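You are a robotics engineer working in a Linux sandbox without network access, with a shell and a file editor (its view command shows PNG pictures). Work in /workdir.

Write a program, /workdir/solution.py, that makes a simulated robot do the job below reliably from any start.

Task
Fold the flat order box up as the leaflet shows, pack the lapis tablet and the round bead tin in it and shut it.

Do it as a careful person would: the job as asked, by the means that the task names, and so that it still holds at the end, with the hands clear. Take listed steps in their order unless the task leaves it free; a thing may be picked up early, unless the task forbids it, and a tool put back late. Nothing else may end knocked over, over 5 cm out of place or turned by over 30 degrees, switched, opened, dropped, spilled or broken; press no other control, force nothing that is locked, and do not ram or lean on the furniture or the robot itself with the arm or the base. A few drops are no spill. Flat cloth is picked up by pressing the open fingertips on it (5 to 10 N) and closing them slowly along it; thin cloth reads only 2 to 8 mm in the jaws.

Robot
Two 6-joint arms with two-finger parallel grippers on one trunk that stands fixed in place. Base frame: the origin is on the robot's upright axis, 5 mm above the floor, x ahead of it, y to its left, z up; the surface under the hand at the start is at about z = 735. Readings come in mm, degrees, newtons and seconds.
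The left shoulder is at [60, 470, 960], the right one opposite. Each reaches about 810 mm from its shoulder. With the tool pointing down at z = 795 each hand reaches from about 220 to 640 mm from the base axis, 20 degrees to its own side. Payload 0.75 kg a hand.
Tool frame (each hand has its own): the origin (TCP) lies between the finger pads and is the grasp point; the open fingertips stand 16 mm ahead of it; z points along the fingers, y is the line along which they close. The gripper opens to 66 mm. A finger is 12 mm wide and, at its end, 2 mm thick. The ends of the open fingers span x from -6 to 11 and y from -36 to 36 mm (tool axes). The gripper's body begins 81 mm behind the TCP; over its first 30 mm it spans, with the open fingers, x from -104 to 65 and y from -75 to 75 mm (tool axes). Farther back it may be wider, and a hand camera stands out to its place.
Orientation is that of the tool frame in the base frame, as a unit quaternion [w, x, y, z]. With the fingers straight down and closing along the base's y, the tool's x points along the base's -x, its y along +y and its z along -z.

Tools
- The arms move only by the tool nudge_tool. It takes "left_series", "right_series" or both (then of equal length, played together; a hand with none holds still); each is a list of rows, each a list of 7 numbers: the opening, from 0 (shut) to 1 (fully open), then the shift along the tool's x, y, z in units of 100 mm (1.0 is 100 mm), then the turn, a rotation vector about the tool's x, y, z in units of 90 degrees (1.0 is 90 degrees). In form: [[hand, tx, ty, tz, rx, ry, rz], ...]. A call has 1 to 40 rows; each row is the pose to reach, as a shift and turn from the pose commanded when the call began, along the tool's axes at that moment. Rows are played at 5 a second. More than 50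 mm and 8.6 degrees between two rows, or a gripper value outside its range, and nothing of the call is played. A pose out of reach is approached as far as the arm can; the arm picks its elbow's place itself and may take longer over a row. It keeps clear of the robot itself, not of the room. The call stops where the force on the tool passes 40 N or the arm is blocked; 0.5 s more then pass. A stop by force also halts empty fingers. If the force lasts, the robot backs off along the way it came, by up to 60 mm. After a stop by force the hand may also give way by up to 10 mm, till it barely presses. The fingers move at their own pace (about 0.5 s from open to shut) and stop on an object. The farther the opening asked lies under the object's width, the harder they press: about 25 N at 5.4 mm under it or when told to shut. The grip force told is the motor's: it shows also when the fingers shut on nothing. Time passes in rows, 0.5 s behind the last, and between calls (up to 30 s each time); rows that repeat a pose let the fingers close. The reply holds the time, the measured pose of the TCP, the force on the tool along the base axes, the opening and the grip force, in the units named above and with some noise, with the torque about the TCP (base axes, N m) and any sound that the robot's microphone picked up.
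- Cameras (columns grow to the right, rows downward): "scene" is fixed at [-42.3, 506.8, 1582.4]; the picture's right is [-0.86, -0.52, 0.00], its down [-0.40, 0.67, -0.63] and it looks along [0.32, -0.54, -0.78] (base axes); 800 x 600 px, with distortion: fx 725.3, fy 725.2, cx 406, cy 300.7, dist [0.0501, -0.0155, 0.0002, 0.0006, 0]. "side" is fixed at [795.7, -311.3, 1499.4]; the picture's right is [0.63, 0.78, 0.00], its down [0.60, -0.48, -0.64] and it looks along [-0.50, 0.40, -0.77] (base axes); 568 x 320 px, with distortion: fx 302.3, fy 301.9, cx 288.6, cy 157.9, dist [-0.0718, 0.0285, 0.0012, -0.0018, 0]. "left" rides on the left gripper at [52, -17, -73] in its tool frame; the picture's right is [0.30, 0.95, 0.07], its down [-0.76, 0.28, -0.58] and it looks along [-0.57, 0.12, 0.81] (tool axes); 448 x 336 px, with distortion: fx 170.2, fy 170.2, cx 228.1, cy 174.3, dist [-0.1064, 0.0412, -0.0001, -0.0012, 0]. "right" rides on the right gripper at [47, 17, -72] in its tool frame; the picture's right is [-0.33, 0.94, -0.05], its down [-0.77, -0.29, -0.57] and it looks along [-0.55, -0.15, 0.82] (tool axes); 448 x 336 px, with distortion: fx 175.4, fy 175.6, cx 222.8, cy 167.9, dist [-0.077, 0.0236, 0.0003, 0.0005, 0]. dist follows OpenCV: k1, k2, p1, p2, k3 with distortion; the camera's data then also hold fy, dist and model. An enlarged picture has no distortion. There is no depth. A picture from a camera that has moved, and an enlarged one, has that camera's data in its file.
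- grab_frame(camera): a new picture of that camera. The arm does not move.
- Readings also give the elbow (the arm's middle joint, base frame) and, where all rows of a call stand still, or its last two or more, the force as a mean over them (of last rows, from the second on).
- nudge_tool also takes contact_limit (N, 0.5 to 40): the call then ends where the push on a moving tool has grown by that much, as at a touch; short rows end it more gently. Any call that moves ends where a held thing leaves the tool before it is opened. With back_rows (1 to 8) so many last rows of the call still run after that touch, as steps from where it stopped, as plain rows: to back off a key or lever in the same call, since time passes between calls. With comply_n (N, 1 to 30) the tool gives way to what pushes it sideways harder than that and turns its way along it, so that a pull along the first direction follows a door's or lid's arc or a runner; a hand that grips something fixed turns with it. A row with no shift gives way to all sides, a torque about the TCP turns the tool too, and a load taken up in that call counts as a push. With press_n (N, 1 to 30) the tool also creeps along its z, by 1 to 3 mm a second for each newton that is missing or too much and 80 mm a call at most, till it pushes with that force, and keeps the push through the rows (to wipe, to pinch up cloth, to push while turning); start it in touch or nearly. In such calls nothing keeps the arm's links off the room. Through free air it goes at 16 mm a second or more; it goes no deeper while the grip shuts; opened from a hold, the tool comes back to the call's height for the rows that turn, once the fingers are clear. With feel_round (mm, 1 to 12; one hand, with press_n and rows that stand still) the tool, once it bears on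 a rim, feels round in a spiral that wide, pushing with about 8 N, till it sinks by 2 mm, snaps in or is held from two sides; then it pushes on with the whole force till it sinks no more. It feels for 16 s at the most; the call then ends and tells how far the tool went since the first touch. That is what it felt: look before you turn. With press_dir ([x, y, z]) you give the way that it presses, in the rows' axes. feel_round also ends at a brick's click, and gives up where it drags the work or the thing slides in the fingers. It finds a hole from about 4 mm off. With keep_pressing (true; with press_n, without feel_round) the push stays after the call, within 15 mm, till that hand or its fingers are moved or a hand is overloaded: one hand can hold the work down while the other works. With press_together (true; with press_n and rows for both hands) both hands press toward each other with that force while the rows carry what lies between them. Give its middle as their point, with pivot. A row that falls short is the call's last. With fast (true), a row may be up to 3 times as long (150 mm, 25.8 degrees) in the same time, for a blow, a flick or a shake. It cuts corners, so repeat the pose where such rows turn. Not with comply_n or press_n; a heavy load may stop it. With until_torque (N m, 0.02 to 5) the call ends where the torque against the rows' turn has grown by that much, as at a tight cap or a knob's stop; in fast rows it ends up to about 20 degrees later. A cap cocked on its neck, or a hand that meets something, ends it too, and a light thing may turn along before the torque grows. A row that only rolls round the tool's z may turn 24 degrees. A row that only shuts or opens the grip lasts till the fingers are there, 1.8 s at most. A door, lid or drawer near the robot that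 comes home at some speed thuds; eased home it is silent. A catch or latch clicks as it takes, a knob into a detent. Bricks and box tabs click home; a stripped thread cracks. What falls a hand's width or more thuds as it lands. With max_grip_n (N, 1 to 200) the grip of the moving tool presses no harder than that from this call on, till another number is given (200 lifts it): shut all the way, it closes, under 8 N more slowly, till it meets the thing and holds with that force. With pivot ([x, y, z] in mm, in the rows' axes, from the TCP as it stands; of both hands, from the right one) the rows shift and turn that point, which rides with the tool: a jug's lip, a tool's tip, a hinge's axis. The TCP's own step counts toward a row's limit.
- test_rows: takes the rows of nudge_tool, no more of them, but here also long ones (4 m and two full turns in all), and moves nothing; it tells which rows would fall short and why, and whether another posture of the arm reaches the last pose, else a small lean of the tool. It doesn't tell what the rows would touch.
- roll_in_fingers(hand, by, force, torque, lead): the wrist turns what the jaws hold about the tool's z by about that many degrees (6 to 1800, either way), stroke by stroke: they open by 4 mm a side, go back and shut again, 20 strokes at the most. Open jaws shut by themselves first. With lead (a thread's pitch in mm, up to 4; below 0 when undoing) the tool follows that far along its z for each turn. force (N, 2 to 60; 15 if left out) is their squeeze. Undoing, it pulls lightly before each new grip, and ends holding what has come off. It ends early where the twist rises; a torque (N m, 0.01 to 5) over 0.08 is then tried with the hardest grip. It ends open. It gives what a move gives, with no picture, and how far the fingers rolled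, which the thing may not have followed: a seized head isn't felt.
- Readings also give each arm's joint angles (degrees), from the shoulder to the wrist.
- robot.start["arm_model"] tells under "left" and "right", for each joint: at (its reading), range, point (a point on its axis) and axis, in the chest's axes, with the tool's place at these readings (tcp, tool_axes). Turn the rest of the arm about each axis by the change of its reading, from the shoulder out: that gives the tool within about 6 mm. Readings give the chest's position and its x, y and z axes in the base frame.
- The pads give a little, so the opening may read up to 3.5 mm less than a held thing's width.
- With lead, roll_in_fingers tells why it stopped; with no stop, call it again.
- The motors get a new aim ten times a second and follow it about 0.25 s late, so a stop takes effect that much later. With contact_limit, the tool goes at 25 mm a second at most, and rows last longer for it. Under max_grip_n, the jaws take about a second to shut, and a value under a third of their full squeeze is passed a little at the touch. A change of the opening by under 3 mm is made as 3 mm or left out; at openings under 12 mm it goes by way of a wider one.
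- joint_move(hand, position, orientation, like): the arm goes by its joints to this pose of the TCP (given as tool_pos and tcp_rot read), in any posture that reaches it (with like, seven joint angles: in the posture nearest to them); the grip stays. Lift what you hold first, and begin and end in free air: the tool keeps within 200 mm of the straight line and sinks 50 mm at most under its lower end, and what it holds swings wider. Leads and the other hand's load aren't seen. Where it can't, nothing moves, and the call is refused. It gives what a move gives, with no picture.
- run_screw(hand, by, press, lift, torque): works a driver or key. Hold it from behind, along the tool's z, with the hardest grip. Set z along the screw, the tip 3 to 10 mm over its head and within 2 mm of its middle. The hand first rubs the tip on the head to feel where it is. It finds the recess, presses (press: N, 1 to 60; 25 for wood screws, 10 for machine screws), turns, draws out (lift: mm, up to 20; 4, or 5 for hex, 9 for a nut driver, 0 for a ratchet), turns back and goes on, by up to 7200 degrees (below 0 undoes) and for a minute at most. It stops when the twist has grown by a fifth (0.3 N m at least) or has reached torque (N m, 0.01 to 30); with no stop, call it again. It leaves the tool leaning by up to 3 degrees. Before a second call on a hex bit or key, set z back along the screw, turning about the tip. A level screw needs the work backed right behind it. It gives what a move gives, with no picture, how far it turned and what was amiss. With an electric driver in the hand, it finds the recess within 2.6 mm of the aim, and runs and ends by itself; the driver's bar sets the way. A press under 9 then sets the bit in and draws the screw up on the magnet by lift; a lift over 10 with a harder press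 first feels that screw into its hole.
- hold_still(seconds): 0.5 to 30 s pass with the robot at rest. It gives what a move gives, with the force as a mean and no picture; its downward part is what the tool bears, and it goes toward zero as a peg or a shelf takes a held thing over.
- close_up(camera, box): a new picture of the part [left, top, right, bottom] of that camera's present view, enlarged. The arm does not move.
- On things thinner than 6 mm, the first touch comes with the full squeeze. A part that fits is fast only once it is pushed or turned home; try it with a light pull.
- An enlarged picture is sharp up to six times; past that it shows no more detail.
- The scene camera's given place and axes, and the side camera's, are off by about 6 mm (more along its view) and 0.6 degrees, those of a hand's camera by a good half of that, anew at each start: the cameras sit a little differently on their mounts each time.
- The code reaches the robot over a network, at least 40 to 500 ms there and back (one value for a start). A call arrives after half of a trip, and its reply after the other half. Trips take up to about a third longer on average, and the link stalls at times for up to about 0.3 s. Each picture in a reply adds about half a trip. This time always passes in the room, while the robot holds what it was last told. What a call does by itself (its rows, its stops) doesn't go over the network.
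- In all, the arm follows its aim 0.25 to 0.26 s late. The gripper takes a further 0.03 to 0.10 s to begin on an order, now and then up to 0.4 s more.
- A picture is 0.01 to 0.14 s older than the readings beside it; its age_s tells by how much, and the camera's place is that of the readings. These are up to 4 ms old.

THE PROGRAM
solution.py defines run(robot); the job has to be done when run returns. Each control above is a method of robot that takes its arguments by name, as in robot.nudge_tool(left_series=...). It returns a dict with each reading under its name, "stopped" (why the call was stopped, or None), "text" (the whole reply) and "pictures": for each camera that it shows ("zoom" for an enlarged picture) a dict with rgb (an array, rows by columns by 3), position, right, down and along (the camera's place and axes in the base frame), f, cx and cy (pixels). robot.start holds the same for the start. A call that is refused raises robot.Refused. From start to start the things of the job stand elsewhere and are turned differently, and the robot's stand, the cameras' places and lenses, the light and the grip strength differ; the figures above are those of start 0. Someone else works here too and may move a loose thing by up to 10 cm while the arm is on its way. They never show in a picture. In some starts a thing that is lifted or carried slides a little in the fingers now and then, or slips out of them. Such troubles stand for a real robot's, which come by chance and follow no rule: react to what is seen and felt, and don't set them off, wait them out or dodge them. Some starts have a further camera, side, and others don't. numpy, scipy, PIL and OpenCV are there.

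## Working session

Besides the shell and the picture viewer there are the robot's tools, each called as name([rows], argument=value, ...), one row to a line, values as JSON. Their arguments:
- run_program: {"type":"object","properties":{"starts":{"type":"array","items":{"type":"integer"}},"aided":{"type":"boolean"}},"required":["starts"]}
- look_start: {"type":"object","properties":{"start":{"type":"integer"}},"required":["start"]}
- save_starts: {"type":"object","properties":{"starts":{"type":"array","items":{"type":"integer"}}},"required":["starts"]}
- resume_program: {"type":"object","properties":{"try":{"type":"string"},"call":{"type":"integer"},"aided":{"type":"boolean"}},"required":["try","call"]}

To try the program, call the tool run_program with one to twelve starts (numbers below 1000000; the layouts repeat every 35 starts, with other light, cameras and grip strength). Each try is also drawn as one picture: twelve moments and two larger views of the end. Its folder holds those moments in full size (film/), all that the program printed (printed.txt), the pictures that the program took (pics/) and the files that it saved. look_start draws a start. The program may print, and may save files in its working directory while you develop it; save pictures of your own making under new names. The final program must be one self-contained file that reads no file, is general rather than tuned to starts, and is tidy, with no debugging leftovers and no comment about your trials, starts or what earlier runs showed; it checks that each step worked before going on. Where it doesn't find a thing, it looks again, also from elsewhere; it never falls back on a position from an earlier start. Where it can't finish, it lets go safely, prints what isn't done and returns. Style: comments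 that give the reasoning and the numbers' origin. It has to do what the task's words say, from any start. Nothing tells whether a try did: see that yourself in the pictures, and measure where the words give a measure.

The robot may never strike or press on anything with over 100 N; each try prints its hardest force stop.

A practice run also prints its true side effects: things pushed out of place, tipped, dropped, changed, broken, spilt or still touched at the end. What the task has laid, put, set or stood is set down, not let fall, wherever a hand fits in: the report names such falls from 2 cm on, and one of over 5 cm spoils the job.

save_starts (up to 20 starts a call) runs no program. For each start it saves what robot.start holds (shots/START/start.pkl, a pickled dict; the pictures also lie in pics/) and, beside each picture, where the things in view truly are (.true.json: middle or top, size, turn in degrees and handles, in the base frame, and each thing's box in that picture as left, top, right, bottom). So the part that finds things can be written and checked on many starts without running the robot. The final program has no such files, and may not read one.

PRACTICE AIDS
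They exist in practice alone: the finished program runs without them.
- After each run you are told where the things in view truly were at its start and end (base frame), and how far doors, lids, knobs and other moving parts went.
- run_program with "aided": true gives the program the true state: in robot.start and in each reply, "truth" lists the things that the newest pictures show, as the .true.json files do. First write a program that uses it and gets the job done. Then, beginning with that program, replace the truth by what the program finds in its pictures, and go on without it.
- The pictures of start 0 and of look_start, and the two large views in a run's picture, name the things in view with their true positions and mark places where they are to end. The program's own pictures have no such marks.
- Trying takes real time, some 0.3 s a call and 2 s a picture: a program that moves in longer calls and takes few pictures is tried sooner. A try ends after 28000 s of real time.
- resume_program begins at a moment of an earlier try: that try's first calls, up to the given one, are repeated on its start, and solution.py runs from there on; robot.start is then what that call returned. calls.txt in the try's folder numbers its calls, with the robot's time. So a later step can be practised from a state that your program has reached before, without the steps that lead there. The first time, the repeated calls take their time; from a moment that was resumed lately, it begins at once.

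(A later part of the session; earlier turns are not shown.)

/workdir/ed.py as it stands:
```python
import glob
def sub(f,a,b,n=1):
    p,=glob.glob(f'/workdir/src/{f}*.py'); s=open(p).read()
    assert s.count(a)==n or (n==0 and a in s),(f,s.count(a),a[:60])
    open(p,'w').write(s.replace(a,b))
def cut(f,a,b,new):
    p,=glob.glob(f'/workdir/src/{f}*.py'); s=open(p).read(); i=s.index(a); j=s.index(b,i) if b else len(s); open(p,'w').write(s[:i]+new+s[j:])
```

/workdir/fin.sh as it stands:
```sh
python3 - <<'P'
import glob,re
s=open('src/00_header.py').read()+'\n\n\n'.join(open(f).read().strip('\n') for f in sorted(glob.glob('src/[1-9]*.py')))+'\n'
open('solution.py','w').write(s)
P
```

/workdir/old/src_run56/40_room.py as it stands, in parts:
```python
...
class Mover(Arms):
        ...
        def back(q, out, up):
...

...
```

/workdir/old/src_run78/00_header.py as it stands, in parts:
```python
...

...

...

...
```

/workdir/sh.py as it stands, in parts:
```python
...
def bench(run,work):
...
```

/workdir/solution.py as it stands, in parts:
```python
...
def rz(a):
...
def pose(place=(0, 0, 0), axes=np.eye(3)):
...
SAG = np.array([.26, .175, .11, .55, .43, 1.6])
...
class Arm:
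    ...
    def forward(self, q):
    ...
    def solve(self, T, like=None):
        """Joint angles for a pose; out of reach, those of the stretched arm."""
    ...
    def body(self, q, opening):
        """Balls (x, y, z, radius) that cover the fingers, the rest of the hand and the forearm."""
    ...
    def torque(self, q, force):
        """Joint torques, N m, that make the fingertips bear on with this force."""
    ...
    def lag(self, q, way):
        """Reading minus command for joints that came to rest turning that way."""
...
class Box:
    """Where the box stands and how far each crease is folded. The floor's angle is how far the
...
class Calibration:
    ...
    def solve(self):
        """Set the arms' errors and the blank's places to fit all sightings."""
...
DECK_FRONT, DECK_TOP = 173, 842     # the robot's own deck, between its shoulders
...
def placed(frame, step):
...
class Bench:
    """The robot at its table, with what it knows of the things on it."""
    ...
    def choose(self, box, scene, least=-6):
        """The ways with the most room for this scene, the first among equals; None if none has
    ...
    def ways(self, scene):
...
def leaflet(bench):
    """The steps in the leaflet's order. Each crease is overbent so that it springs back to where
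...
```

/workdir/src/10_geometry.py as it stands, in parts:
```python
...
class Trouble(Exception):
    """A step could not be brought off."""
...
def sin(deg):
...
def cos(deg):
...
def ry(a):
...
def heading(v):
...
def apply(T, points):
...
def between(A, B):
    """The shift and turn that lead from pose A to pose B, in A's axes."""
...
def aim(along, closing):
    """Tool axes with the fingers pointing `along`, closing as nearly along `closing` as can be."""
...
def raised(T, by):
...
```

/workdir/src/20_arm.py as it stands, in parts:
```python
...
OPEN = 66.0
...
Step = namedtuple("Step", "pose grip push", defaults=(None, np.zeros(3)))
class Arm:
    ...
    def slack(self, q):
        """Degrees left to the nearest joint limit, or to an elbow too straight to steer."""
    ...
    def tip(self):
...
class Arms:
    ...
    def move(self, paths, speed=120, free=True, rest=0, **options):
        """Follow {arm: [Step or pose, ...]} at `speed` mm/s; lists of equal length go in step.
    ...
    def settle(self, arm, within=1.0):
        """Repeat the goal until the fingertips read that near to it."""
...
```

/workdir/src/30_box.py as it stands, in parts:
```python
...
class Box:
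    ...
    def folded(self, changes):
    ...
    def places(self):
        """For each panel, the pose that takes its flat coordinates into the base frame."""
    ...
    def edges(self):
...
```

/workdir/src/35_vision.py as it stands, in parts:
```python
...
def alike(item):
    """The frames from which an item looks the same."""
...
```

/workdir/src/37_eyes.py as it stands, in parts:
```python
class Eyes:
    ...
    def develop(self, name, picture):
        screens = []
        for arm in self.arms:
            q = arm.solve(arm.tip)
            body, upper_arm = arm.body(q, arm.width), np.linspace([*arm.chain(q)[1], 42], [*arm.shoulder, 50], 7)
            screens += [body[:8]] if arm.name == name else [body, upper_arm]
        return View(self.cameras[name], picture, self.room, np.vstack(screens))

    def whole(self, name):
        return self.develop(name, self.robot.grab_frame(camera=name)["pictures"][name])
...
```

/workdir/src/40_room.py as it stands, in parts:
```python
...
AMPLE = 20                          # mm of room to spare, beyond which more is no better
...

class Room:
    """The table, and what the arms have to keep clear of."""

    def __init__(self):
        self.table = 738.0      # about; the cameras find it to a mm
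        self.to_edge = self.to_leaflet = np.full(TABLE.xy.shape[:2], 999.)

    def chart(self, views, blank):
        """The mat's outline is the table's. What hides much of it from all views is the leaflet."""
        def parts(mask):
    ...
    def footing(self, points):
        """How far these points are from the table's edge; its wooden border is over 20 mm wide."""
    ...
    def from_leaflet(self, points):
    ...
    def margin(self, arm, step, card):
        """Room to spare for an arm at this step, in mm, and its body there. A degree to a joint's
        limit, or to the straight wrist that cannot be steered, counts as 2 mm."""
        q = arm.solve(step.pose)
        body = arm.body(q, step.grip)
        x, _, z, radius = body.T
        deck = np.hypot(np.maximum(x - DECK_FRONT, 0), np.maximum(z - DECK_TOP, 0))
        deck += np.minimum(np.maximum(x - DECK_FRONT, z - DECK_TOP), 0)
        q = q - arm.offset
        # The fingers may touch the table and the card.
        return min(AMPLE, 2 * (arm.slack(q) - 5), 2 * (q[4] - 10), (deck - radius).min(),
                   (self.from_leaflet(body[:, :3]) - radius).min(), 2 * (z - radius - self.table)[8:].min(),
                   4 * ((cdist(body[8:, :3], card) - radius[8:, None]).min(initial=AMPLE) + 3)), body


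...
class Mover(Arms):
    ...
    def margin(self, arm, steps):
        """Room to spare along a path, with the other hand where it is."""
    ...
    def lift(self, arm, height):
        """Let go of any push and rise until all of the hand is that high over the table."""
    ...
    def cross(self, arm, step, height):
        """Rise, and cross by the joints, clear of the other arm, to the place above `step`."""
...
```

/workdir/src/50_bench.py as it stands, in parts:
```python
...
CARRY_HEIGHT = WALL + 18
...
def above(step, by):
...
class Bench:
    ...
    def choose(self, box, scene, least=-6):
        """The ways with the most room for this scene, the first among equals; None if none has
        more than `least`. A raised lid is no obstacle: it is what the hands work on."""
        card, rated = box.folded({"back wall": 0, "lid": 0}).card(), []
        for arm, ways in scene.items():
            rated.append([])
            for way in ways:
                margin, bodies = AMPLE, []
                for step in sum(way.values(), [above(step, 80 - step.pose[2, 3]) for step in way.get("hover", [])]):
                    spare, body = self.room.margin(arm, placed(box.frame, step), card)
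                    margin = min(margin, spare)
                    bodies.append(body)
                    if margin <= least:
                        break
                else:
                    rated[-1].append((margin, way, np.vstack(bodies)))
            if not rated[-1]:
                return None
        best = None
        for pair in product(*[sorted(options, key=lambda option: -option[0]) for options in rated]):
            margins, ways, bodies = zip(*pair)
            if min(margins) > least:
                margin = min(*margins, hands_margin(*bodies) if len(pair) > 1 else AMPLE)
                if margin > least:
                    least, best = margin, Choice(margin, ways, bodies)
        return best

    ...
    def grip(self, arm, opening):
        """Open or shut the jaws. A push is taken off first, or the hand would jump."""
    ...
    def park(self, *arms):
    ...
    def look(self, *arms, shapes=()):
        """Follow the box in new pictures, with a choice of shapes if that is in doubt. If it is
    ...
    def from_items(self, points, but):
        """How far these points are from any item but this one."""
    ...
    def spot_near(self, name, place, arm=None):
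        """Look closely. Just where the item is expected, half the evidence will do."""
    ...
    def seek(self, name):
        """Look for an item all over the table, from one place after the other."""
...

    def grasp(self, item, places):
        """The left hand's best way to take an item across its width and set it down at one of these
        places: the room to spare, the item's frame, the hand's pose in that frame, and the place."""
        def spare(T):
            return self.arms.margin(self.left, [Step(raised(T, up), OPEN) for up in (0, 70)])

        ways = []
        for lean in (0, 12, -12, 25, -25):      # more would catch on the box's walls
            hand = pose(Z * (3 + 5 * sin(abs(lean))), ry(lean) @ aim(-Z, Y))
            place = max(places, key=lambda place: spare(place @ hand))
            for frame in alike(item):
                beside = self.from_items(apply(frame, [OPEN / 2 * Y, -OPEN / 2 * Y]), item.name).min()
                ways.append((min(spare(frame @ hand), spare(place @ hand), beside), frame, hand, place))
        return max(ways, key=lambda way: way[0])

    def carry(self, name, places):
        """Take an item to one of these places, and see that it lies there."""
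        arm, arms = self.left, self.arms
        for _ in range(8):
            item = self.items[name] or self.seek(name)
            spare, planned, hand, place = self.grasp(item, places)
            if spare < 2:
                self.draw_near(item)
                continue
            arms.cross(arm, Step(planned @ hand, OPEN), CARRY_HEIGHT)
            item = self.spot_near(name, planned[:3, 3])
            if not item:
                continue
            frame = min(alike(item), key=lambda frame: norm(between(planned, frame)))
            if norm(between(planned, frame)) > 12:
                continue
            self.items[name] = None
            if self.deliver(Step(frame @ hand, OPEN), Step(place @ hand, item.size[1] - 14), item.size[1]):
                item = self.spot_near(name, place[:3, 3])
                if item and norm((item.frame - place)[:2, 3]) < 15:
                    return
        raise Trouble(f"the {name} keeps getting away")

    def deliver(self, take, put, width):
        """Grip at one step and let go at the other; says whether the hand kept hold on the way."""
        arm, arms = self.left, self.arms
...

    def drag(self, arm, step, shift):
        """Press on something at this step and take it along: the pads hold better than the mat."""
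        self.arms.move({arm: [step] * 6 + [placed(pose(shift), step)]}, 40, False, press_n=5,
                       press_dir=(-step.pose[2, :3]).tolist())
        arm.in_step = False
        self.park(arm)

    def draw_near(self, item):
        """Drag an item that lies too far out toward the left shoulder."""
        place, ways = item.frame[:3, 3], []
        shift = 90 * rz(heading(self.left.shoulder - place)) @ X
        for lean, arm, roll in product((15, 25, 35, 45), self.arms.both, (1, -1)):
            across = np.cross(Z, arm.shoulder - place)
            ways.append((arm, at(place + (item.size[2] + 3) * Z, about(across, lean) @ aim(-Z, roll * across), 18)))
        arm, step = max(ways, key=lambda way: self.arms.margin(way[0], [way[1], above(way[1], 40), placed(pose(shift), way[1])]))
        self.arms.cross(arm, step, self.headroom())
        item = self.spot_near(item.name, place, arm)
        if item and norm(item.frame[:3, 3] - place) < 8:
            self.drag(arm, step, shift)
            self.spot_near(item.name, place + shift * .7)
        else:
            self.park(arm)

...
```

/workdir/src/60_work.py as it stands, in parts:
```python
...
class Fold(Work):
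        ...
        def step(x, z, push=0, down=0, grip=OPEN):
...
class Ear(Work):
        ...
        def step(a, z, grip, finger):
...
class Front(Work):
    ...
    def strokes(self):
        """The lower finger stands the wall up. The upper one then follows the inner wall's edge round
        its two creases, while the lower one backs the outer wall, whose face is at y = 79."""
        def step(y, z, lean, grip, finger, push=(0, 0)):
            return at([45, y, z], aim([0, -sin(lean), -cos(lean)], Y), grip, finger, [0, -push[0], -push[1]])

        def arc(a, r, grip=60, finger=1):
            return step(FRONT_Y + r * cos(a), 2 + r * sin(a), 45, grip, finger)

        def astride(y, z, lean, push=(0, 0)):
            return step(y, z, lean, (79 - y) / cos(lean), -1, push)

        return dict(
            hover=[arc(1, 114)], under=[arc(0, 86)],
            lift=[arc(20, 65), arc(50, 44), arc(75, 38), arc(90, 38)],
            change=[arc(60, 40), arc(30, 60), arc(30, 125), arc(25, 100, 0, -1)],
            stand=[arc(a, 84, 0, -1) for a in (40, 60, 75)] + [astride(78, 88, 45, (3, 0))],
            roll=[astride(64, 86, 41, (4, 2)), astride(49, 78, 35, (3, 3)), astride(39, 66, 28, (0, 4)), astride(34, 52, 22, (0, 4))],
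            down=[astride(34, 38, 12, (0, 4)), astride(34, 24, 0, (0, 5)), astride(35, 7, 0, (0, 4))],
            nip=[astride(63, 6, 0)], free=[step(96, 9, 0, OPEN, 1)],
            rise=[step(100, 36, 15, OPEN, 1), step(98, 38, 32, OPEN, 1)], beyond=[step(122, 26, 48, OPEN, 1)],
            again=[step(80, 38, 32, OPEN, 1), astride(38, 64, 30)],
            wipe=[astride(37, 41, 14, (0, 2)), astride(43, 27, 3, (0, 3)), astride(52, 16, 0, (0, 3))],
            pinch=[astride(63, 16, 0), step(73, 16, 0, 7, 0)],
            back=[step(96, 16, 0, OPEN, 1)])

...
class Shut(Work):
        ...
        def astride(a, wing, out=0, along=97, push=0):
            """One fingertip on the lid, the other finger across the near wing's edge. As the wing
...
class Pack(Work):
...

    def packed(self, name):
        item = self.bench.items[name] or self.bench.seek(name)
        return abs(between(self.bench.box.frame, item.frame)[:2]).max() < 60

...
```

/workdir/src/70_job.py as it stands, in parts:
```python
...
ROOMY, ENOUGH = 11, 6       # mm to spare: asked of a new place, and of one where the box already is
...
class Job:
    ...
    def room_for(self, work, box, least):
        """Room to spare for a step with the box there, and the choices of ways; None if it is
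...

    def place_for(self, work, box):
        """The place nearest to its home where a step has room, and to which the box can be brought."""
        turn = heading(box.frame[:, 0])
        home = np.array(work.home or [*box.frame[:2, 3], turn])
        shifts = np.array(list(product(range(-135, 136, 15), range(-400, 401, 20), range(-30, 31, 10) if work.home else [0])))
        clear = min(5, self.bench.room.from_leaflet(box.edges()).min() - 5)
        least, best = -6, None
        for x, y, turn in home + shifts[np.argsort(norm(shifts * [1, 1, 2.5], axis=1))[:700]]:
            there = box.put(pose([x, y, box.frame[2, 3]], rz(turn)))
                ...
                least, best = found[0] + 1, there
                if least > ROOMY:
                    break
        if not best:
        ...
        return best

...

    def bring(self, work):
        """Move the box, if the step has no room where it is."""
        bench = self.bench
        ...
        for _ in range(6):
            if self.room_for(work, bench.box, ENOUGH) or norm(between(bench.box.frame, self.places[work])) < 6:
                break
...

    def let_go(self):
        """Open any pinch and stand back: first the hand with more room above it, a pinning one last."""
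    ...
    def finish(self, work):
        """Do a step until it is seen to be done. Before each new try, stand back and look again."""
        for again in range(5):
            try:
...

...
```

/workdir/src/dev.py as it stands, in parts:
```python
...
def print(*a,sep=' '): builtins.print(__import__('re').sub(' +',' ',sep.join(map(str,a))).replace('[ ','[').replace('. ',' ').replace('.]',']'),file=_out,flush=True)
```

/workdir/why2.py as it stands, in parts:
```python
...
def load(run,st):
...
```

View /workdir/tmp/m.png

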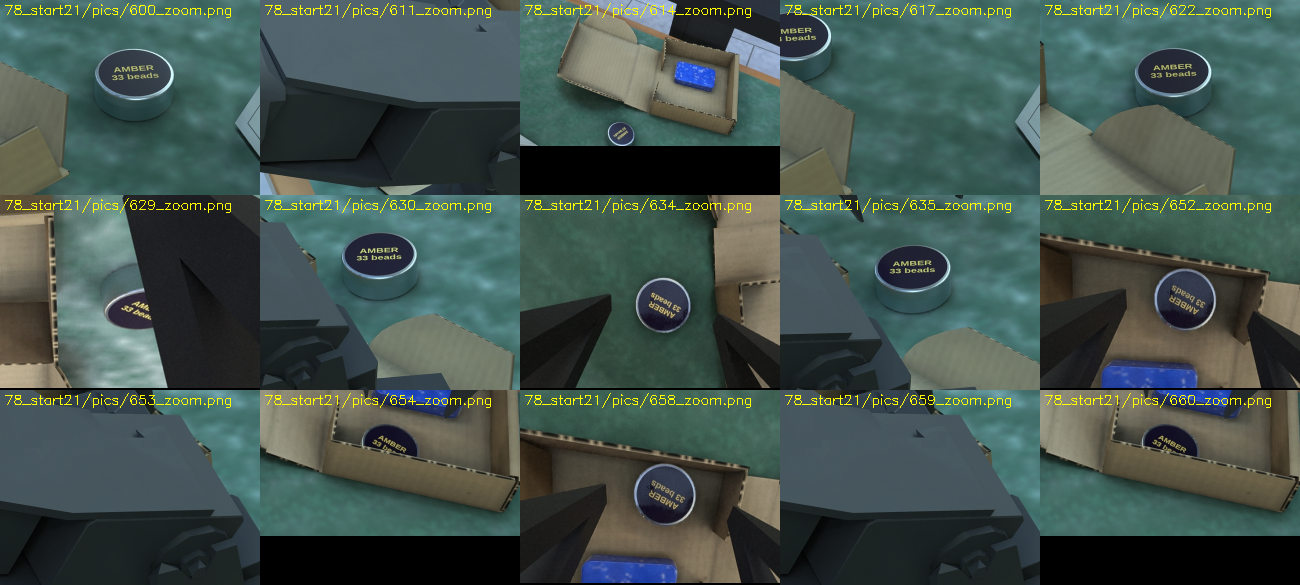

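```bash
cd /workdir && export OMP_NUM_THREADS=1 OPENBLAS_NUM_THREADS=1 && cat runs/079_start22/printed.txt | cut -c1-900; cat > x2.py <<'P'
from solution import *
import pickle,glob
np.set_printoptions(precision=1,suppress=True)
st=pickle.load(open('shots/0/start.pkl','rb'))
class R: start=st
b=Bench(R); a=b.left
def deck(body):
    x,_,z,r=body.T
    d=np.hypot(np.maximum(x - DECK_FRONT, 0), np.maximum(z - DECK_TOP, 0))+np.minimum(np.maximum(x - DECK_FRONT, z - DECK_TOP), 0)-r
    return d.min().round(1),body[d.argmin()],d.argmin()
q=np.array([-73.5,46.2,94.3,93.5,20.3,-119.9])
print(a.forward(q)[:3],deck(a.body(q,0)))
e=SAG*a.torque(q,np.array([0,0,-33.])); print(e,a.lag(q,0*q)); print(deck(a.body(q+e,0)),deck(a.body(q+e-a.lag(q,0*q),0)),a.forward(q+e)[:3,3])
b.room.table=730
w=leaflet(b)[0]; box=Box(pose([318,-45,730],rz(19))); c=b.choose(box,w.scene); s=placed(box.frame,c.ways[1]['press'][0]); print(c.margin,a.solve(s.pose),s.pose[:3,3],deck(a.body(a.solve(s.pose),0)))
P
python3 x2.py
```

```text
['time_s: 238.2', 'left_tool_pos: [288.8, -57.9, 751.4]', 'left_tcp_rot: [0.347, 0.313, 0.87, -0.156]', 'left_wrist_force: [-2.1, 5.2, 11.2]', 'left_grip_width: 0.0', 'left_joint angles: [73.5, 46.2, 0.0, 94.3, -93.5, 20.3, 119.9]', "left hand out of reach, approached as far as the arm can: row 7 (row 7: the arm would meet the robot's body; short by 11.0 mm and 1.0 degrees)", 'right_tool_pos: [319.3, -343.7, 916.6]', 'right_tcp_rot: [-0.087, 0.718, -0.685, -0.083]', 'right_wrist_force: [0.2, 0.8, -3.2]', 'right_grip_width: 66.0', 'right_joint angles: [16.8, -8.6, 0.0, 129.7, 16.0, 55.9, -84.6]', "left joints allow a turn about the tool's z of: [0.0, -50.0]"]
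[[ -0.6   0.7   0.5 294.6]
 [  0.4   0.8  -0.5 -64.3]
 [ -0.7  -0.1  -0.7 736.6]] (np.float64(4.0), array([189. , -60.2, 793.7,  12. ]), np.int64(22))
[ 0.   3.3  1.2 -0.8 -0.9  0. ] [ 0.   1.5  0.3 -0.1 -0.1 -0. ]
(np.float64(-12.7), array([190. ,  44. , 854.8,  34. ]), np.int64(34)) (np.float64(-2.8), array([191.1,  40.3, 867.4,  34. ]), np.int64(34)) [285.  -43.5 695.6]
13.90212672569254 [ -72.7   47.    93.5   92.    21.9 -115.8] [307.1 -59.3 734. ] (np.float64(14.0), array([199.8,  33.9, 881.8,  34. ]), np.int64(34))
```

```bash
cd /workdir && export OMP_NUM_THREADS=1 OPENBLAS_NUM_THREADS=1 && cat pl.py && cat > e.py <<'P'
from ed import *
sub('40','''class Room:
''','''def from_deck(body):
    x, z = (body[:, [0, 2]] - [DECK_FRONT, DECK_TOP]).T
    return (np.hypot(np.maximum(x, 0), np.maximum(z, 0)) + np.minimum(np.maximum(x, z), 0) - body[:, 3]).min()


class Room:
''')
cut('40','''        x, _, z, radius = body.T
''','''                   4 * ((cdist(body[8:''','''        z, radius, deck = *body.T[2:], from_deck(body)
        q = q - arm.offset
        if step.push.any() and deck < 50:       # a push is a command beyond the touch, and the robot guards its commands
            deck = min(deck, from_deck(arm.body(q + SAG * arm.torque(q, step.push), step.grip)) + 4)
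        # The fingers may touch the table and the card.
        return min(AMPLE, 2 * (arm.slack(q) - 5), 2 * (q[4] - 10), deck,
                   (self.from_leaflet(body[:, :3]) - radius).min(), 2 * (z - radius - self.table)[8:].min(),
''')
# front: ledge
sub('60','''        def astride(y, z, lean, push=(0, 0)):
            return step(y, z, lean, (79 - y) / cos(lean), -1, push)
''','''        def astride(y, z, lean, push=(0, 0), off=0):
            return step(y, z, lean, (79 + off - y) / cos(lean), -1, push)
''')
sub('60','''its two creases, while the lower one backs the outer wall, whose face is at y = 79."""''',
'''its two creases, while the lower one backs the outer wall, whose face is at y = 79. It keeps
        `off` that face until it is below the wall's top, where the bent crease opens into a ledge."""''')
sub('60','roll=[astride(64, 86, 41, (4, 2)), astride(49, 78, 35, (3, 3)), astride(39, 66, 28, (0, 4)), astride(34, 52, 22, (0, 4))],',
'roll=[astride(64, 86, 41, (4, 2), 8), astride(49, 78, 35, (3, 3), 9), astride(39, 66, 28, (0, 4), 8), astride(34, 52, 22, (0, 4))],')
sub('50','''        more than `least`. A raised lid is no obstacle: it is what the hands work on."""
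        card, rated = box.folded({"back wall": 0, "lid": 0}).card(), []''','''        more than `least`. A raised lid or inner wall is no obstacle: it is what the hands work on."""
        card, rated = box.folded({"back wall": 0, "lid": 0, "wall top": 90, "inner wall": 90}).card(), []''')
# carrying
cut('50','''    def grasp(self, item, places):''','''    def drag(self''','''    def grasp(self, item, places):
        """The left hand's best way to take an item across its width and set it down at one of these
        places: the room to spare, the item's frame, the hand's pose in that frame, and the place."""
        def spare(T):
            return self.arms.margin(self.left, [Step(raised(T, up), OPEN) for up in (0, 70)])

        ways, walls = [], self.arms.card[self.arms.card[:, 2] > self.room.table + 8, :2]
        for lean in (0, 12, -12, 25, -25):      # more would catch on the box's walls
            hand = pose(Z * (3 + 5 * sin(abs(lean))), ry(lean) @ aim(-Z, Y))
            place = max(places, key=lambda place: spare(place @ hand))
            for frame in alike(item):
                tips = apply(frame, [OPEN / 2 * Y, -OPEN / 2 * Y])
                beside = cdist(tips[:, :2], walls).min(initial=self.from_items(tips, item.name).min() + 8) - 8
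                ways.append((min(spare(frame @ hand), spare(place @ hand), beside), frame, hand, place))
        return max(ways, key=lambda way: way[0])

    def carry(self, name, places, boxed=False):
        """Take an item to one of these places, and see that it lies there. Places that are `boxed`
        are told in the box's frame, and go with it if it is moved meanwhile."""
        def ground():
            return self.box.frame if boxed else pose()

        for _ in range(8):
            item = self.items[name] or self.seek(name)
            spare, planned, hand, place = self.grasp(item, [ground() @ place for place in places])
            place = inv(ground()) @ place
            if spare < 2:
                self.draw_near(item, (ground() @ place)[:3, 3])
                continue
            self.arms.cross(self.left, Step(planned @ hand, OPEN), CARRY_HEIGHT)
            item = self.spot_near(name, planned[:3, 3])
            if not item:
                continue
            frame = min(alike(item), key=lambda frame: norm(between(planned, frame)))
            if norm(between(planned, frame)) > 12:
                continue
            self.items[name] = None
            if self.deliver(frame @ hand, lambda: ground() @ place @ hand, item.size[1]):
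                item = self.spot_near(name, (ground() @ place)[:3, 3])
                if item and norm((item.frame - ground() @ place)[:2, 3]) < 15:
                    return
        raise Trouble(f"the {name} keeps getting away")

    def deliver(self, origin, target, width):
        """Grip at one pose and let go at the one that `target` gives; says whether the hand kept
        hold on the way. If there is no way, the item is put back."""
        arm, arms = self.left, self.arms
        arms.move({arm: Step(raised(origin, 24), OPEN)}, 140)
        arms.settle(arm)
        arms.move({arm: origin}, 40, False)
        self.grip(arm, width - 14)
        arms.lift(arm, 15)
        try:
            if arm.width > width - 9:
                arms.cross(arm, Step(target(), arm.grip), CARRY_HEIGHT)
                self.look(arm)
                arms.cross(arm, Step(target(), arm.grip), CARRY_HEIGHT)
            put = Step(target(), arm.grip)
        except Trouble:
            put = Step(origin, arm.grip)
        held = arm.width > width - 9
        if held:
            arms.move({arm: [above(put, arm.goal[2, 3] - put.pose[2, 3]), above(put, 10)]}, 140)
            arms.move({arm: put._replace(push=-3 * Z)}, 30, False, 1)
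            self.grip(arm, min(OPEN, arm.width + 14))
        arms.lift(arm, 80)
        return held

''')
cut('50','''    def draw_near(self, item):''','''        for lean, arm, roll in product((15, 25''','''    def draw_near(self, item, target):
        """Drag an item that the hand cannot take: to its target if that is near, else toward the left
        shoulder, as straight as the box, the other item and the table's edge allow."""
        def room_at(end):
            return min(cdist([end[:2]], self.box.edges()[:, :2]).min(), self.from_items(end, item.name), self.room.footing(end), 75)

        place, ways = item.frame[:3, 3], []
        shift = (target - place) * [1, 1, 0]
        if norm(shift) > 50:
            shift = max((90 * rz(heading(self.left.shoulder - place) + turn) @ X for turn in (0, -20, 20, -40, 40, -55, 55)),
                        key=lambda shift: room_at(place + shift))
        self.park(*self.arms.both)
''')
cut('60','''    def packed(self, name):''',None,'''    def inside(self, name):
        """How far an item lies inside the walls, with its nearest edge."""
        item = self.bench.items[name] or self.bench.seek(name)
        T, radius = inv(self.bench.box.frame) @ item.frame, item.size[3]
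        # The double front wall and the back ears leave 160 by 140 mm of the floor.
        return min([80, 70] - abs(T[:2, 3] + [0, 2]) - abs(T[:2, :2]) @ (item.size[:2] / 2 - radius) - radius)

    def packed(self, name):
        return self.inside(name) > 7        # the wings and the flap take 5 mm

    def do(self):
        for name, seat in self.seats.items():
            if not self.packed(name):
                self.bench.look()
                self.bench.carry(name, [seat @ pose(axes=rz(turn)) for turn in (0, 180)], True)

    def check(self, *arms):
        self.bench.look(self.left)
        for name, seat in self.seats.items():
            if self.inside(name) > -30:
                self.bench.spot_near(name, apply(self.bench.box.frame, seat[:3, 3]))
        return all(map(self.packed, self.seats))
''')
P
python3 e.py; grep -n "^def pose" -A8 src/10_geometry.py; grep -n "def lookup" -A8 src/*.py;  grep -n "def index" -A5 src/*.py; sed -n 215,305p src/35_vision.py
```

```text
# offline: room from start pictures, plan, and kinematic rehearsal of the whole job
import glob,pickle,sys,time,traceback
import geo,fake
exec(''.join(open(f).read() for f in sorted(glob.glob('src/[1-9]*.py')))+open('src/devhand.py').read())
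np.set_printoptions(precision=0,suppress=True,linewidth=200)
SAG[:]=0;PLAY[:]=0;PLAY_PER_NM[:]=0
def one(s):
    out=[]; t0=time.time()
    f=fake.Fake(s); f.G=globals(); f.arms={h:Arm(h,f.start) for h in('left','right')}
    cur=['']; fake.print=globals()['print']=lambda *a:out.append('!'+cur[0]+':'+' '.join(map(str,a))[:40])
    j=Job(Bench(f)); b=j.bench; T=geo.truth(s); c,R,th=geo.frame(T); B=pose(c-1.5*Z,R); b.know(Box(B)); b.room.table=B[2,3]
    views=list(b.eyes.first.values()); good=[]
    for v in views:
        k,_=fit_camera(v,lambda r:box_outline(v,b.box,r),(24,16,8,4,2) if v.camera.arm else (8,4,2))
        if k>70: v.camera.balance(v,b.box); good.append(v)
    b.room.chart(good,b.box)
    for d in sorted(glob.glob(f'runs/*_start{s}/rec.pkl'))[::-1]:
        import rec
        R=list(rec.records(d.split('/')[1],['chart']))
        if R: b.room.table=R[-1][3].frame[2,3]; b.room.chart(R[-1][2],R[-1][3]); b.room.table=B[2,3]; out.append('R'); break
    for n,k in(('tablet','lapis tablet'),('tin','round bead tin')):
        it=b.spot(n,good); t=T[k]; out.append(f"{n[:3]}{norm(it.frame[:2,3]-t['centre'][:2]):.0f}" if it else 'none')
        b.items[n]=Item(n,pose([*t['centre'][:2],B[2,3]],rz(t['yaw'] if n=='tablet' else 0)),ITEMS[n])
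    b.look=lambda *a,**k:None
    def meas(f,*a): b.arms.clicks=b.box.angles['far front ear']>0; return [max(b.box.angles[n],20) for n in f[0]]
    b.measure=meas
    def near(n,p,*a):
        if not b.items[n]: b.items[n]=Item(n,pose([*p[:2],B[2,3]],rz(heading(b.left.tip[:,1])+90 if n=='tablet' else 0)),ITEMS[n])
        b.items[n].frame[:2,3]=p[:2]
        return b.items[n]
    rk=b.draw_near; b.draw_near=lambda i:(out.append('rake%d'%len(out)),rk(i)); b.spot_near=near; dl=b.deliver; b.deliver=lambda t,p,w:dl(t,p,w-14)
    b.calibration.sight_blank=lambda v:1; b.eyes.whole=lambda n:0; b.calibration.agrees=lambda:False
    im=np.dstack([(b.room.to_edge>0)*90]*3).astype(np.uint8); im[b.room.to_leaflet<0]=255; im[TABLE.paint(b.box.faces())]=(60,140,200)
    try:
        for arm in sorted(b.arms.both,key=lambda a:a.side*a.tip[1,3]):
            b.arms.lift(arm,200)
            for st in b.lookouts(arm): b.arms.cross(arm,st,100)
        cur[0]='cal'; b.calibrate(); cur[0]='plan'
        spare=j.plan(); last=B; box=b.box; out.append('%.0fs'%(time.time()-t0))
        for w in j.todo:
            F=j.places[w]; m=j.room_for(w,box.put(F),-6)[0]; box=box.folded(w.result)
            if F is not last or m<12: out.append(f"{''.join(x[0] for x in w.name.split()) if ' ' in w.name else w.name}({F[0,3]:.0f},{F[1,3]:.0f},{heading(F[:,0]):.0f})m{m:.0f}")
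            last=F
        im[abs(spare)<4]=(0,0,255)
        for n in reversed(ITEMS): cur[0]=n; j.clear_away(n,spare); cv2.circle(im,tuple(TABLE.index(b.items[n].frame[:3,3]).astype(int).tolist()),8 if n=='tablet' else 5,(255,0,0),-1)
        b.park(b.left)
        if len(sys.argv)>2:
            for w in j.todo: cur[0]=w.name; j.finish(w)
    except Trouble as e: out.append(f'TROUBLE {cur[0]} {e}')
    except Exception: out.append(traceback.format_exc()[-200:])
    o=[]; [o.append(x) for x in out if x=="none" or x[:22] not in [y[:22] for y in o]]
    im=im.transpose(1,0,2)[::-1,::-1][10:160,20:270].copy(); cv2.putText(im,str(s),(3,15),0,.5,(0,255,255),2)
    return f'{s}: '+' '.join(o),im
if __name__=='__main__':
    import multiprocessing as mp
    S=list(eval(sys.argv[1])); res=mp.Pool().map(one,S,1)
    for t,_ in res: sys.stdout.write(t+'\n')
    ims=[i for _,i in res]; ims+=[ims[0]*0]*(-len(ims)%5); cv2.imwrite('tmp/m.jpg',np.vstack([np.hstack(ims[i:i+5]) for i in range(0,len(ims),5)]))
61:def pose(place=(0, 0, 0), axes=np.eye(3)):
62-    T = np.eye(4)
63-    T[:3, :3], T[:3, 3] = axes, place
64-    return T
65-
66-
67-def apply(T, points):
68-    return np.asarray(points, float) @ T[:3, :3].T + T[:3, 3]
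69-
src/10_geometry.py:112:def lookup(mask, pixels):
src/10_geometry.py-113-    at = np.clip(np.round(pixels).astype(int), 0, np.array(mask.shape[1::-1]) - 1)
src/10_geometry.py-114-    return mask[at[..., 1], at[..., 0]]
src/10_geometry.py-115-
src/10_geometry.py-116-
src/10_geometry.py-117-class Grid:
src/10_geometry.py-118-    """A part of the table as seen from above, in square cells."""
src/10_geometry.py-119-
src/10_geometry.py-120-    def __init__(self, low, high, cell):
src/10_geometry.py:127:    def index(self, points):
src/10_geometry.py-128-        return (np.asarray(points)[..., :2] - self.low) / self.cell
src/10_geometry.py-129-
src/10_geometry.py-130-    def paint(self, polygons):
src/10_geometry.py-131-        return paint(self.xy.shape[1::-1], map(self.index, polygons)) > 0
src/10_geometry.py-132-
    how many mm its place is still in doubt. A hand camera counts for more than a fixed one, since
    it shares what is left of its arm's errors."""
    def shaped(v):
        return Box(box.frame @ pose([*v[:2], 0], rz(v[2])), {n: box.angles[n] + d for n, d in zip(PANELS, v[3:])})

    def misses(v):
        places, shifts = shaped(v).places(), v[3 + len(PANELS):].reshape(-1, 3)
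        return np.concatenate([outline.misses(places, pose(shift) @ outline.view.pose)
                               for outline, shift in zip(outlines, shifts)]) * grain / np.hypot(reach / 4, grain / 2)

    doubt = np.concatenate([[15, 15, 5], [2] * len(PANELS)] + [[.5, .5, 1.5] if v.camera.arm else [2, 2, 1] for v in views])
    values = 0. * doubt
    for reach in (20, 10, 5, 3):
        outlines = [box_outline(v, shaped(values), np.clip(round(reach / v.grain(box.frame[:3, 3])), 2, 30)) for v in views]
        grain = np.concatenate([outline.view.grain(outline.model()) for outline in outlines])
        # Neighbouring edge points err together, so ten of them count as one.
        values, covariance = robust_fit(misses, doubt, values, 3, .1)
    return shaped(values), np.sqrt(np.diag(covariance)[:3] @ [1, 1, 4])


def misfit(views, box):
    """The share of the box that looks like mat."""
    seen, _, mat = np.sum([view.shows(box.middles()) for view in views], (0, 2))
    return mat / max(seen, 1)


def find_box(view, box, turns):
    """The best place in a picture for this shape, with card inside it and mat around it, after
    its score between 0 and 1."""
    place = box.frame[:3, 3]
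    _, card, mat = np.float32(view.shows(TABLE.at(place[2])))
    sight, near, found = view.pose[:3, 3] - place, Grid((-350, -350), (350, 350), TABLE.cell), []
    for turn in turns:
        inside = near.paint(face - face[:, 2:] * sight / sight[2] for face in box.put(pose(axes=rz(turn))).faces())
        ring = ~inside & (near.distance(inside) < 20)
        score = cv2.filter2D(card - mat, -1, inside / inside.sum(), borderType=cv2.BORDER_CONSTANT)
        score *= cv2.filter2D(mat, -1, ring / ring.sum(), borderType=cv2.BORDER_CONSTANT)
        found.append((score.max(), box.put(pose([*TABLE.xy.reshape(-1, 2)[score.argmax()], place[2]], rz(turn)))))
    return max(found, key=lambda scored: scored[0])


def fluting(view, T, name):
    """How strongly the flutes show where a panel's cut edge would be: light and dark take turns
    along it every few mm, which gives 0.1 or more, against 0.02 on plain card."""
    points, out = RIMS[name]
    cut = (out[:, 0] * np.sign(points[:, 0]) > .7) & ((apply(inv(T), view.pose[:3, 3]) * out).sum(1) > (points * out).sum(1))
    if not cut.any():
        return 0
    ends = apply(T, points[cut, None] + np.cross(out[cut], Z)[:, None] * np.arange(-3, 4)[:, None])
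    rgb = view.colours(view.pixels(ends))
    steps = np.minimum(abs(np.log(rgb[0, :, 2:] / rgb[0, :, :-2])), .25).mean(1)
    return (steps * view.sees(ends[:, 3]) * (warmth(rgb).min(1) > 0)).mean()


def likeness(views, boxes, near):
    """For each box, the mm² of this grid where it would hide card, less twice those of mat. Wood
    and floor beyond the mat look like card, and so may the mat's glare in a flat view."""
    scores, points = np.zeros(len(boxes)), near.at(boxes[0].frame[2, 3])
    for view in views:
        _, card, mat = np.float32(view.shows(points))
        sight = view.pose[:3, 3] - points
        card *= (lookup(view.room.to_edge, TABLE.index(points)) > 3) & (sight[..., 2] > sin(25) * norm(sight, axis=-1))
        scores += [(card - 2 * mat)[near.paint(view.shadows(box))].sum() for box in boxes]
    return scores * near.cell ** 2


def fit_shape(views, box, shapes):
    """The box in the best of these shapes. A panel should hide card and no mat, and have flutes
    at its edge; where neither tells, the angle nearest to the expected one wins."""
    boxes, corners = [box.folded(shape) for shape in shapes], box.moving(shapes)
    border = 20 + np.ptp(corners[:, 2])
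    # Scaled so that a strip of 1 mm along an edge, flutes of 0.01 and 10 degrees weigh the same.
    width = max(np.ptp(PANELS[name].outline @ PANELS[name].out[1::-1]) for name in shapes[0])
    scores = likeness(views, boxes, Grid(corners.min(0) - border, corners.max(0) + border, 1.5)) / (2 * width)
    for (i, variant), name in product(enumerate(boxes), shapes[0]):
        scores[i] -= abs(variant.angles[name] - box.angles[name]) / 10
        if name.endswith(("side", "ear", "wing")):
            scores[i] += sum(100 * max(0, fluting(view, variant.places()[name], name) - .04) for view in views)
    return boxes[scores.argmax()]


def recognise(views, box, shapes):
    """The box near where it is expected. Where the arms hide most of it, it is taken to be there."""
    for _ in range(1 + bool(shapes)):
        shaped = fit_shape(views, box, shapes) if shapes else box
        fitted, doubt = fit_box(views, shaped)
        if doubt > 3:
            return shaped
        box = box.put(fitted.frame)
    return fitted
```

```bash
cd /workdir && export OMP_NUM_THREADS=1 OPENBLAS_NUM_THREADS=1 && diff -rq src old/src_run78; grep -n "def shows" -A16 src/35_vision.py; grep -n "def sees" -A14 src/35_vision.py; cat dry.py; sed -i 's/b.draw_near=lambda i:(out.append(.rake%d.%len(out)),rk(i))/b.draw_near=lambda i,t:(out.append("rake%d"%len(out)),rk(i,t))/' pl.py; grep -n "draw_near" pl.py | cut -c1-150
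```

```text
Files src/40_room.py and old/src_run78/40_room.py differ
Files src/50_bench.py and old/src_run78/50_bench.py differ
Files src/60_work.py and old/src_run78/60_work.py differ
88:    def shows(self, points):
89-        """Which of these points are in sight, and which of them look like card and like mat."""
90-        seen, rgb = self.sees(points), self.colours(self.pixels(points))
91-        return seen, seen & is_card(rgb), seen & is_mat(rgb)
92-
93-    def shadows(self, box):
94-        """The parts of the table that the box's faces hide."""
95-        eye, table = self.pose[:3, 3], box.frame[2, 3]
96-        return [eye + (face - eye) * (eye[2] - table) / np.maximum(eye[2] - face[:, 2:], 10) for face in box.faces()]
97-
98-    def across(self, points, along, outward):
99-        """Pixels of points on edges that run `along`, and the picture's normals of these edges."""
100-        at = self.pixels(points)
101-        normals = (self.pixels(points + along) - at)[:, ::-1] * [1, -1]
102-        normals /= norm(normals, axis=1, keepdims=True) + 1e-9
103-        return at, normals * np.sign((normals * (self.pixels(points + outward) - at)).sum(1, keepdims=True))
104-
69:    def sees(self, points):
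70-        at = self.pixels(points)
71-        rays, centres = points - self.pose[:3, 3], self.screens[:, :3] - self.pose[:3, 3]
72-        lengths = norm(rays, axis=-1, keepdims=True)
73-        along = np.float32(rays / lengths) @ np.float32(centres.T)
74-        grazing = np.sqrt(np.maximum((centres ** 2).sum(1) - (self.screens[:, 3] + 3) ** 2, 0))
75-        return ((at > 1) & (at < self.size - 2)).all(-1) & ~((along > grazing) & (along < lengths)).any(-1)
76-
77-    def sample(self, pixels):
78-        found = cv2.remap(self.rgb, pixels.astype(np.float32).reshape(len(pixels), -1, 2), None,
79-                          cv2.INTER_LINEAR, borderValue=(1, 1, 1))
80-        return found.reshape(*pixels.shape[:-1], 3)
81-
82-    def colours(self, pixels):
83-        """Red, green and blue at these pixels, balanced; outside the picture black."""
# dry run of solution.py with drawn pictures: catches python errors
import sys,numpy as np,cv2,fake,geo,time
n=int(sys.argv[1]); G={'__name__':'sol'}; exec(compile(open('solution.py').read(),'solution.py','exec'),G); globals().update({k:v for k,v in G.items() if k not in('print','__name__','G')})
SAG[:]=0;PLAY[:]=0;PLAY_PER_NM[:]=0
T=geo.truth(n); c,R,th=geo.frame(T); W=dict(box=Box(pose(c-1.5*Z,R)),held=None); z=c[2]-1.5
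IT={k:pose([*T[t]['centre'][:2],z],rz(T[t]['yaw'])) for k,t in(('tablet','lapis tablet'),('tin','round bead tin'))}
know=Bench.know
def k2(b,box):
    know(b,box)
    if sys._getframe(1).f_code.co_name not in('look','measure','adopt_calibration'): W['box']=box
Bench.know=k2
rk=Bench.draw_near
def r2(b,i): rk(b,i); IT[i.name][:2,3]+=75*unit((b.left.shoulder-i.frame[:3,3])[:2]); b.items[i.name]=None
Bench.draw_near=r2
class F(fake.Fake):
    def nudge_tool(s,**k):
        r=fake.Fake.nudge_tool(s,**k); tip=s.getp('left')@TIP; w=k['left_series'][-1][0]*66 if 'left_series' in k else None
        if W['held']: IT[W['held'][0]]=tip@W['held'][1]
        if w is not None:
            W['held']=None
            for m,Fm in IT.items():
                if norm((Fm-tip)[:3,3])<12 and 25<w<ITEMS[m][1]: W['held']=m,inv(tip)@Fm; r['left_grip_width']=ITEMS[m][1]-1
        return r
    def grab_frame(s,camera,box=None):
        p=dict(s.start['pictures'][camera]); P=told_pose(p); H,Wd=p['rgb'].shape[:2]
        if camera in s.arms: P=s.getp(camera)@s.mount[camera]; p.update(position=P[:3,3],right=P[:3,0],down=P[:3,1],along=P[:3,2])
        if box: k=min(640/(box[2]-box[0]),640/(box[3]-box[1])); p.update(f=p['f']*k,fy=p['f']*k,cx=(p['cx']-box[0])*k,cy=(p['cy']-box[1])*k,dist=None); Wd,H=int((box[2]-box[0])*k),int((box[3]-box[1])*k)
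        p['rgb']=im=np.full((H,Wd,3),120,np.uint8); v=View(Camera('x',p,None),p,None,None)
        def poly(q,col):
            q=np.vstack([np.linspace(a,b,12) for a,b in zip(q,np.roll(q,-1,0))]); cv2.fillPoly(im,[np.int32(v.pixels(q)*16)],col,cv2.LINE_AA,4)
        poly([[180,-800,z],[900,-800,z],[900,520,z],[180,520,z]],(70,110,95)); poly([[680,c[1]-100,z],[680,c[1]+100,z],[740,c[1]+100,z+270],[740,c[1]-100,z+270]],(230,)*3); poly([[680,c[1]-100,z],[680,c[1]+100,z],[820,c[1]+100,z],[820,c[1]-100,z]],(230,)*3)
        for f in W['box'].faces(): poly(f,(186,160,134))
        for m,Fm in IT.items():
            sz=ITEMS[m]; d=np.array([[cos(a),sin(a)] for a in range(5,360,30)]); o=d*sz[3]+np.sign(d)*(sz[:2]/2-sz[3])
            for h in(0,8,17): poly(apply(Fm,np.c_[o,[h]*len(o)]),(50,50,130))
        if camera in s.arms:
            for sd in(1,-1): cv2.fillConvexPoly(im,cv2.convexHull(np.int32(16*v.pixels(apply(s.getp(camera)@TIP,[on_finger(sd,s.r[camera+'_grip_width'],a,b,d) for a in(1,-1) for b in(0,1) for d in(0,50)])))),(30,)*3,cv2.LINE_AA,4)
        s.np+=1
        s.r['text']='stops so click' if W['box'].angles['inner wall']>50 else ''
        return {'pictures':{'zoom' if box else camera:p},'text':''}
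    close_up=grab_frame
f=F(n); f.np=0; exec(open('src/devhand.py').read(),G); f.G=G; f.arms={h:Arm(h,f.start) for h in('left','right')}; f.mount={h:inv(f.getp(h))@told_pose(f.start['pictures'][h]) for h in f.arms}; f.r['pictures']={}
if 'CFG' in G: G['CFG'].update(state=None,extra=None,film=()); del f.start['truth']
G['run'](f); print('pictures',f.np)
if 'CFG' in G: print(open('out.txt').read().replace('\n',' | '))
31:    rk=b.draw_near; b.draw_near=lambda i,t:(out.append("rake%d"%len(out)),rk(i,t)); b.spot_near=near; dl=b.deliver; b.deliver=lambda t,p,w:dl(t,p,w
```

```bash
cd /workdir && export OMP_NUM_THREADS=1 OPENBLAS_NUM_THREADS=1 && cat > e.py <<'P'
from ed import *
sub('37','''            screens += [body[:8]] if arm.name == name else [body, upper_arm]
''','''            screens += [body[:8]] if arm.name == name else [body, upper_arm]
            if arm.width > 40 and arm.grip < arm.width - 8:     # it holds an item
                screens.append([[*arm.tip[:3, 3], 32]])
''')
sub('70','''    def place_for(self, work, box):
        """The place nearest to its home where a step has room, and to which the box can be brought."""''','''    def place_for(self, work, box, wanted=ROOMY):
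        """The place nearest to its home where a step has room, and to which the box can be brought."""''')
sub('70','''                if least > ROOMY:
                    break''','''                if least > wanted:
                    break''')
sub('70','''    def bring(self, work):
        """Move the box, if the step has no room where it is."""''','''    def bring(self, work, wanted):
        """Move the box, if the step has too little room where it is."""''')
sub('70','if self.room_for(work, bench.box, ENOUGH) or norm','if self.room_for(work, bench.box, wanted) or norm')
cut('70','''        """Do a step until it is seen''','''    def do(self):''','''        """Do a step until it is seen to be done. Before each new try, stand back and look again;
        if the hands keep being hindered, find them more room."""
        hindered = 0
        for again in range(7):
            try:
                if again:
                    self.let_go()
                    if work.check(*self.bench.arms.both):
                        return
                if hindered == 2:
                    self.places[work] = self.place_for(work, self.bench.box, AMPLE)
                self.bring(work, ENOUGH if hindered < 2 else AMPLE)
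                work.do()
                if work.check(work.arm):
                    return self.let_go()
                print(f"{work.name}: not in place yet")
            except Trouble as trouble:
                print(f"{work.name}: {trouble}")
                hindered += 1
        raise Trouble(f"the {work.name} does not come right")

''')
P
python3 e.py; sed -i 's/def r2(b,i): rk(b,i);/def r2(b,i,t): rk(b,i,t);/' dry.py; bash fin.sh; (python3 dry.py 7 > tmp/d7.txt 2>&1 &) ; python3 dry.py 1 2>&1 | tail -8; sleep 15; tail tmp/d7.txt; time python3 pl.py "range(20)" 1 | cut -c1-260
```

```text
The box is folded, packed and shut.
pictures 281
The box is folded, packed and shut.
pictures 240multiprocessing.pool.RemoteTraceback: 
"""
Traceback (most recent call last):
  File "/workdir/pl.py", line 15, in one
    if k>70: v.camera.balance(v,b.box); good.append(v)
             ~~~~~~~~~~~~~~~~^^^^^^^^^
  File "<string>", line 593, in balance
TypeError: 'View' object is not iterable
"""

The above exception was the direct cause of the following exception:

Traceback (most recent call last):
  File "/workdir/pl.py", line 56, in <module>
    S=list(eval(sys.argv[1])); res=mp.Pool().map(one,S,1)
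                                   ~~~~~~~~~~~~~^^^^^^^^^
TypeError: 'View' object is not iterable

real	0m1.828s
user	0m3.086s
sys	0m0.179s
```

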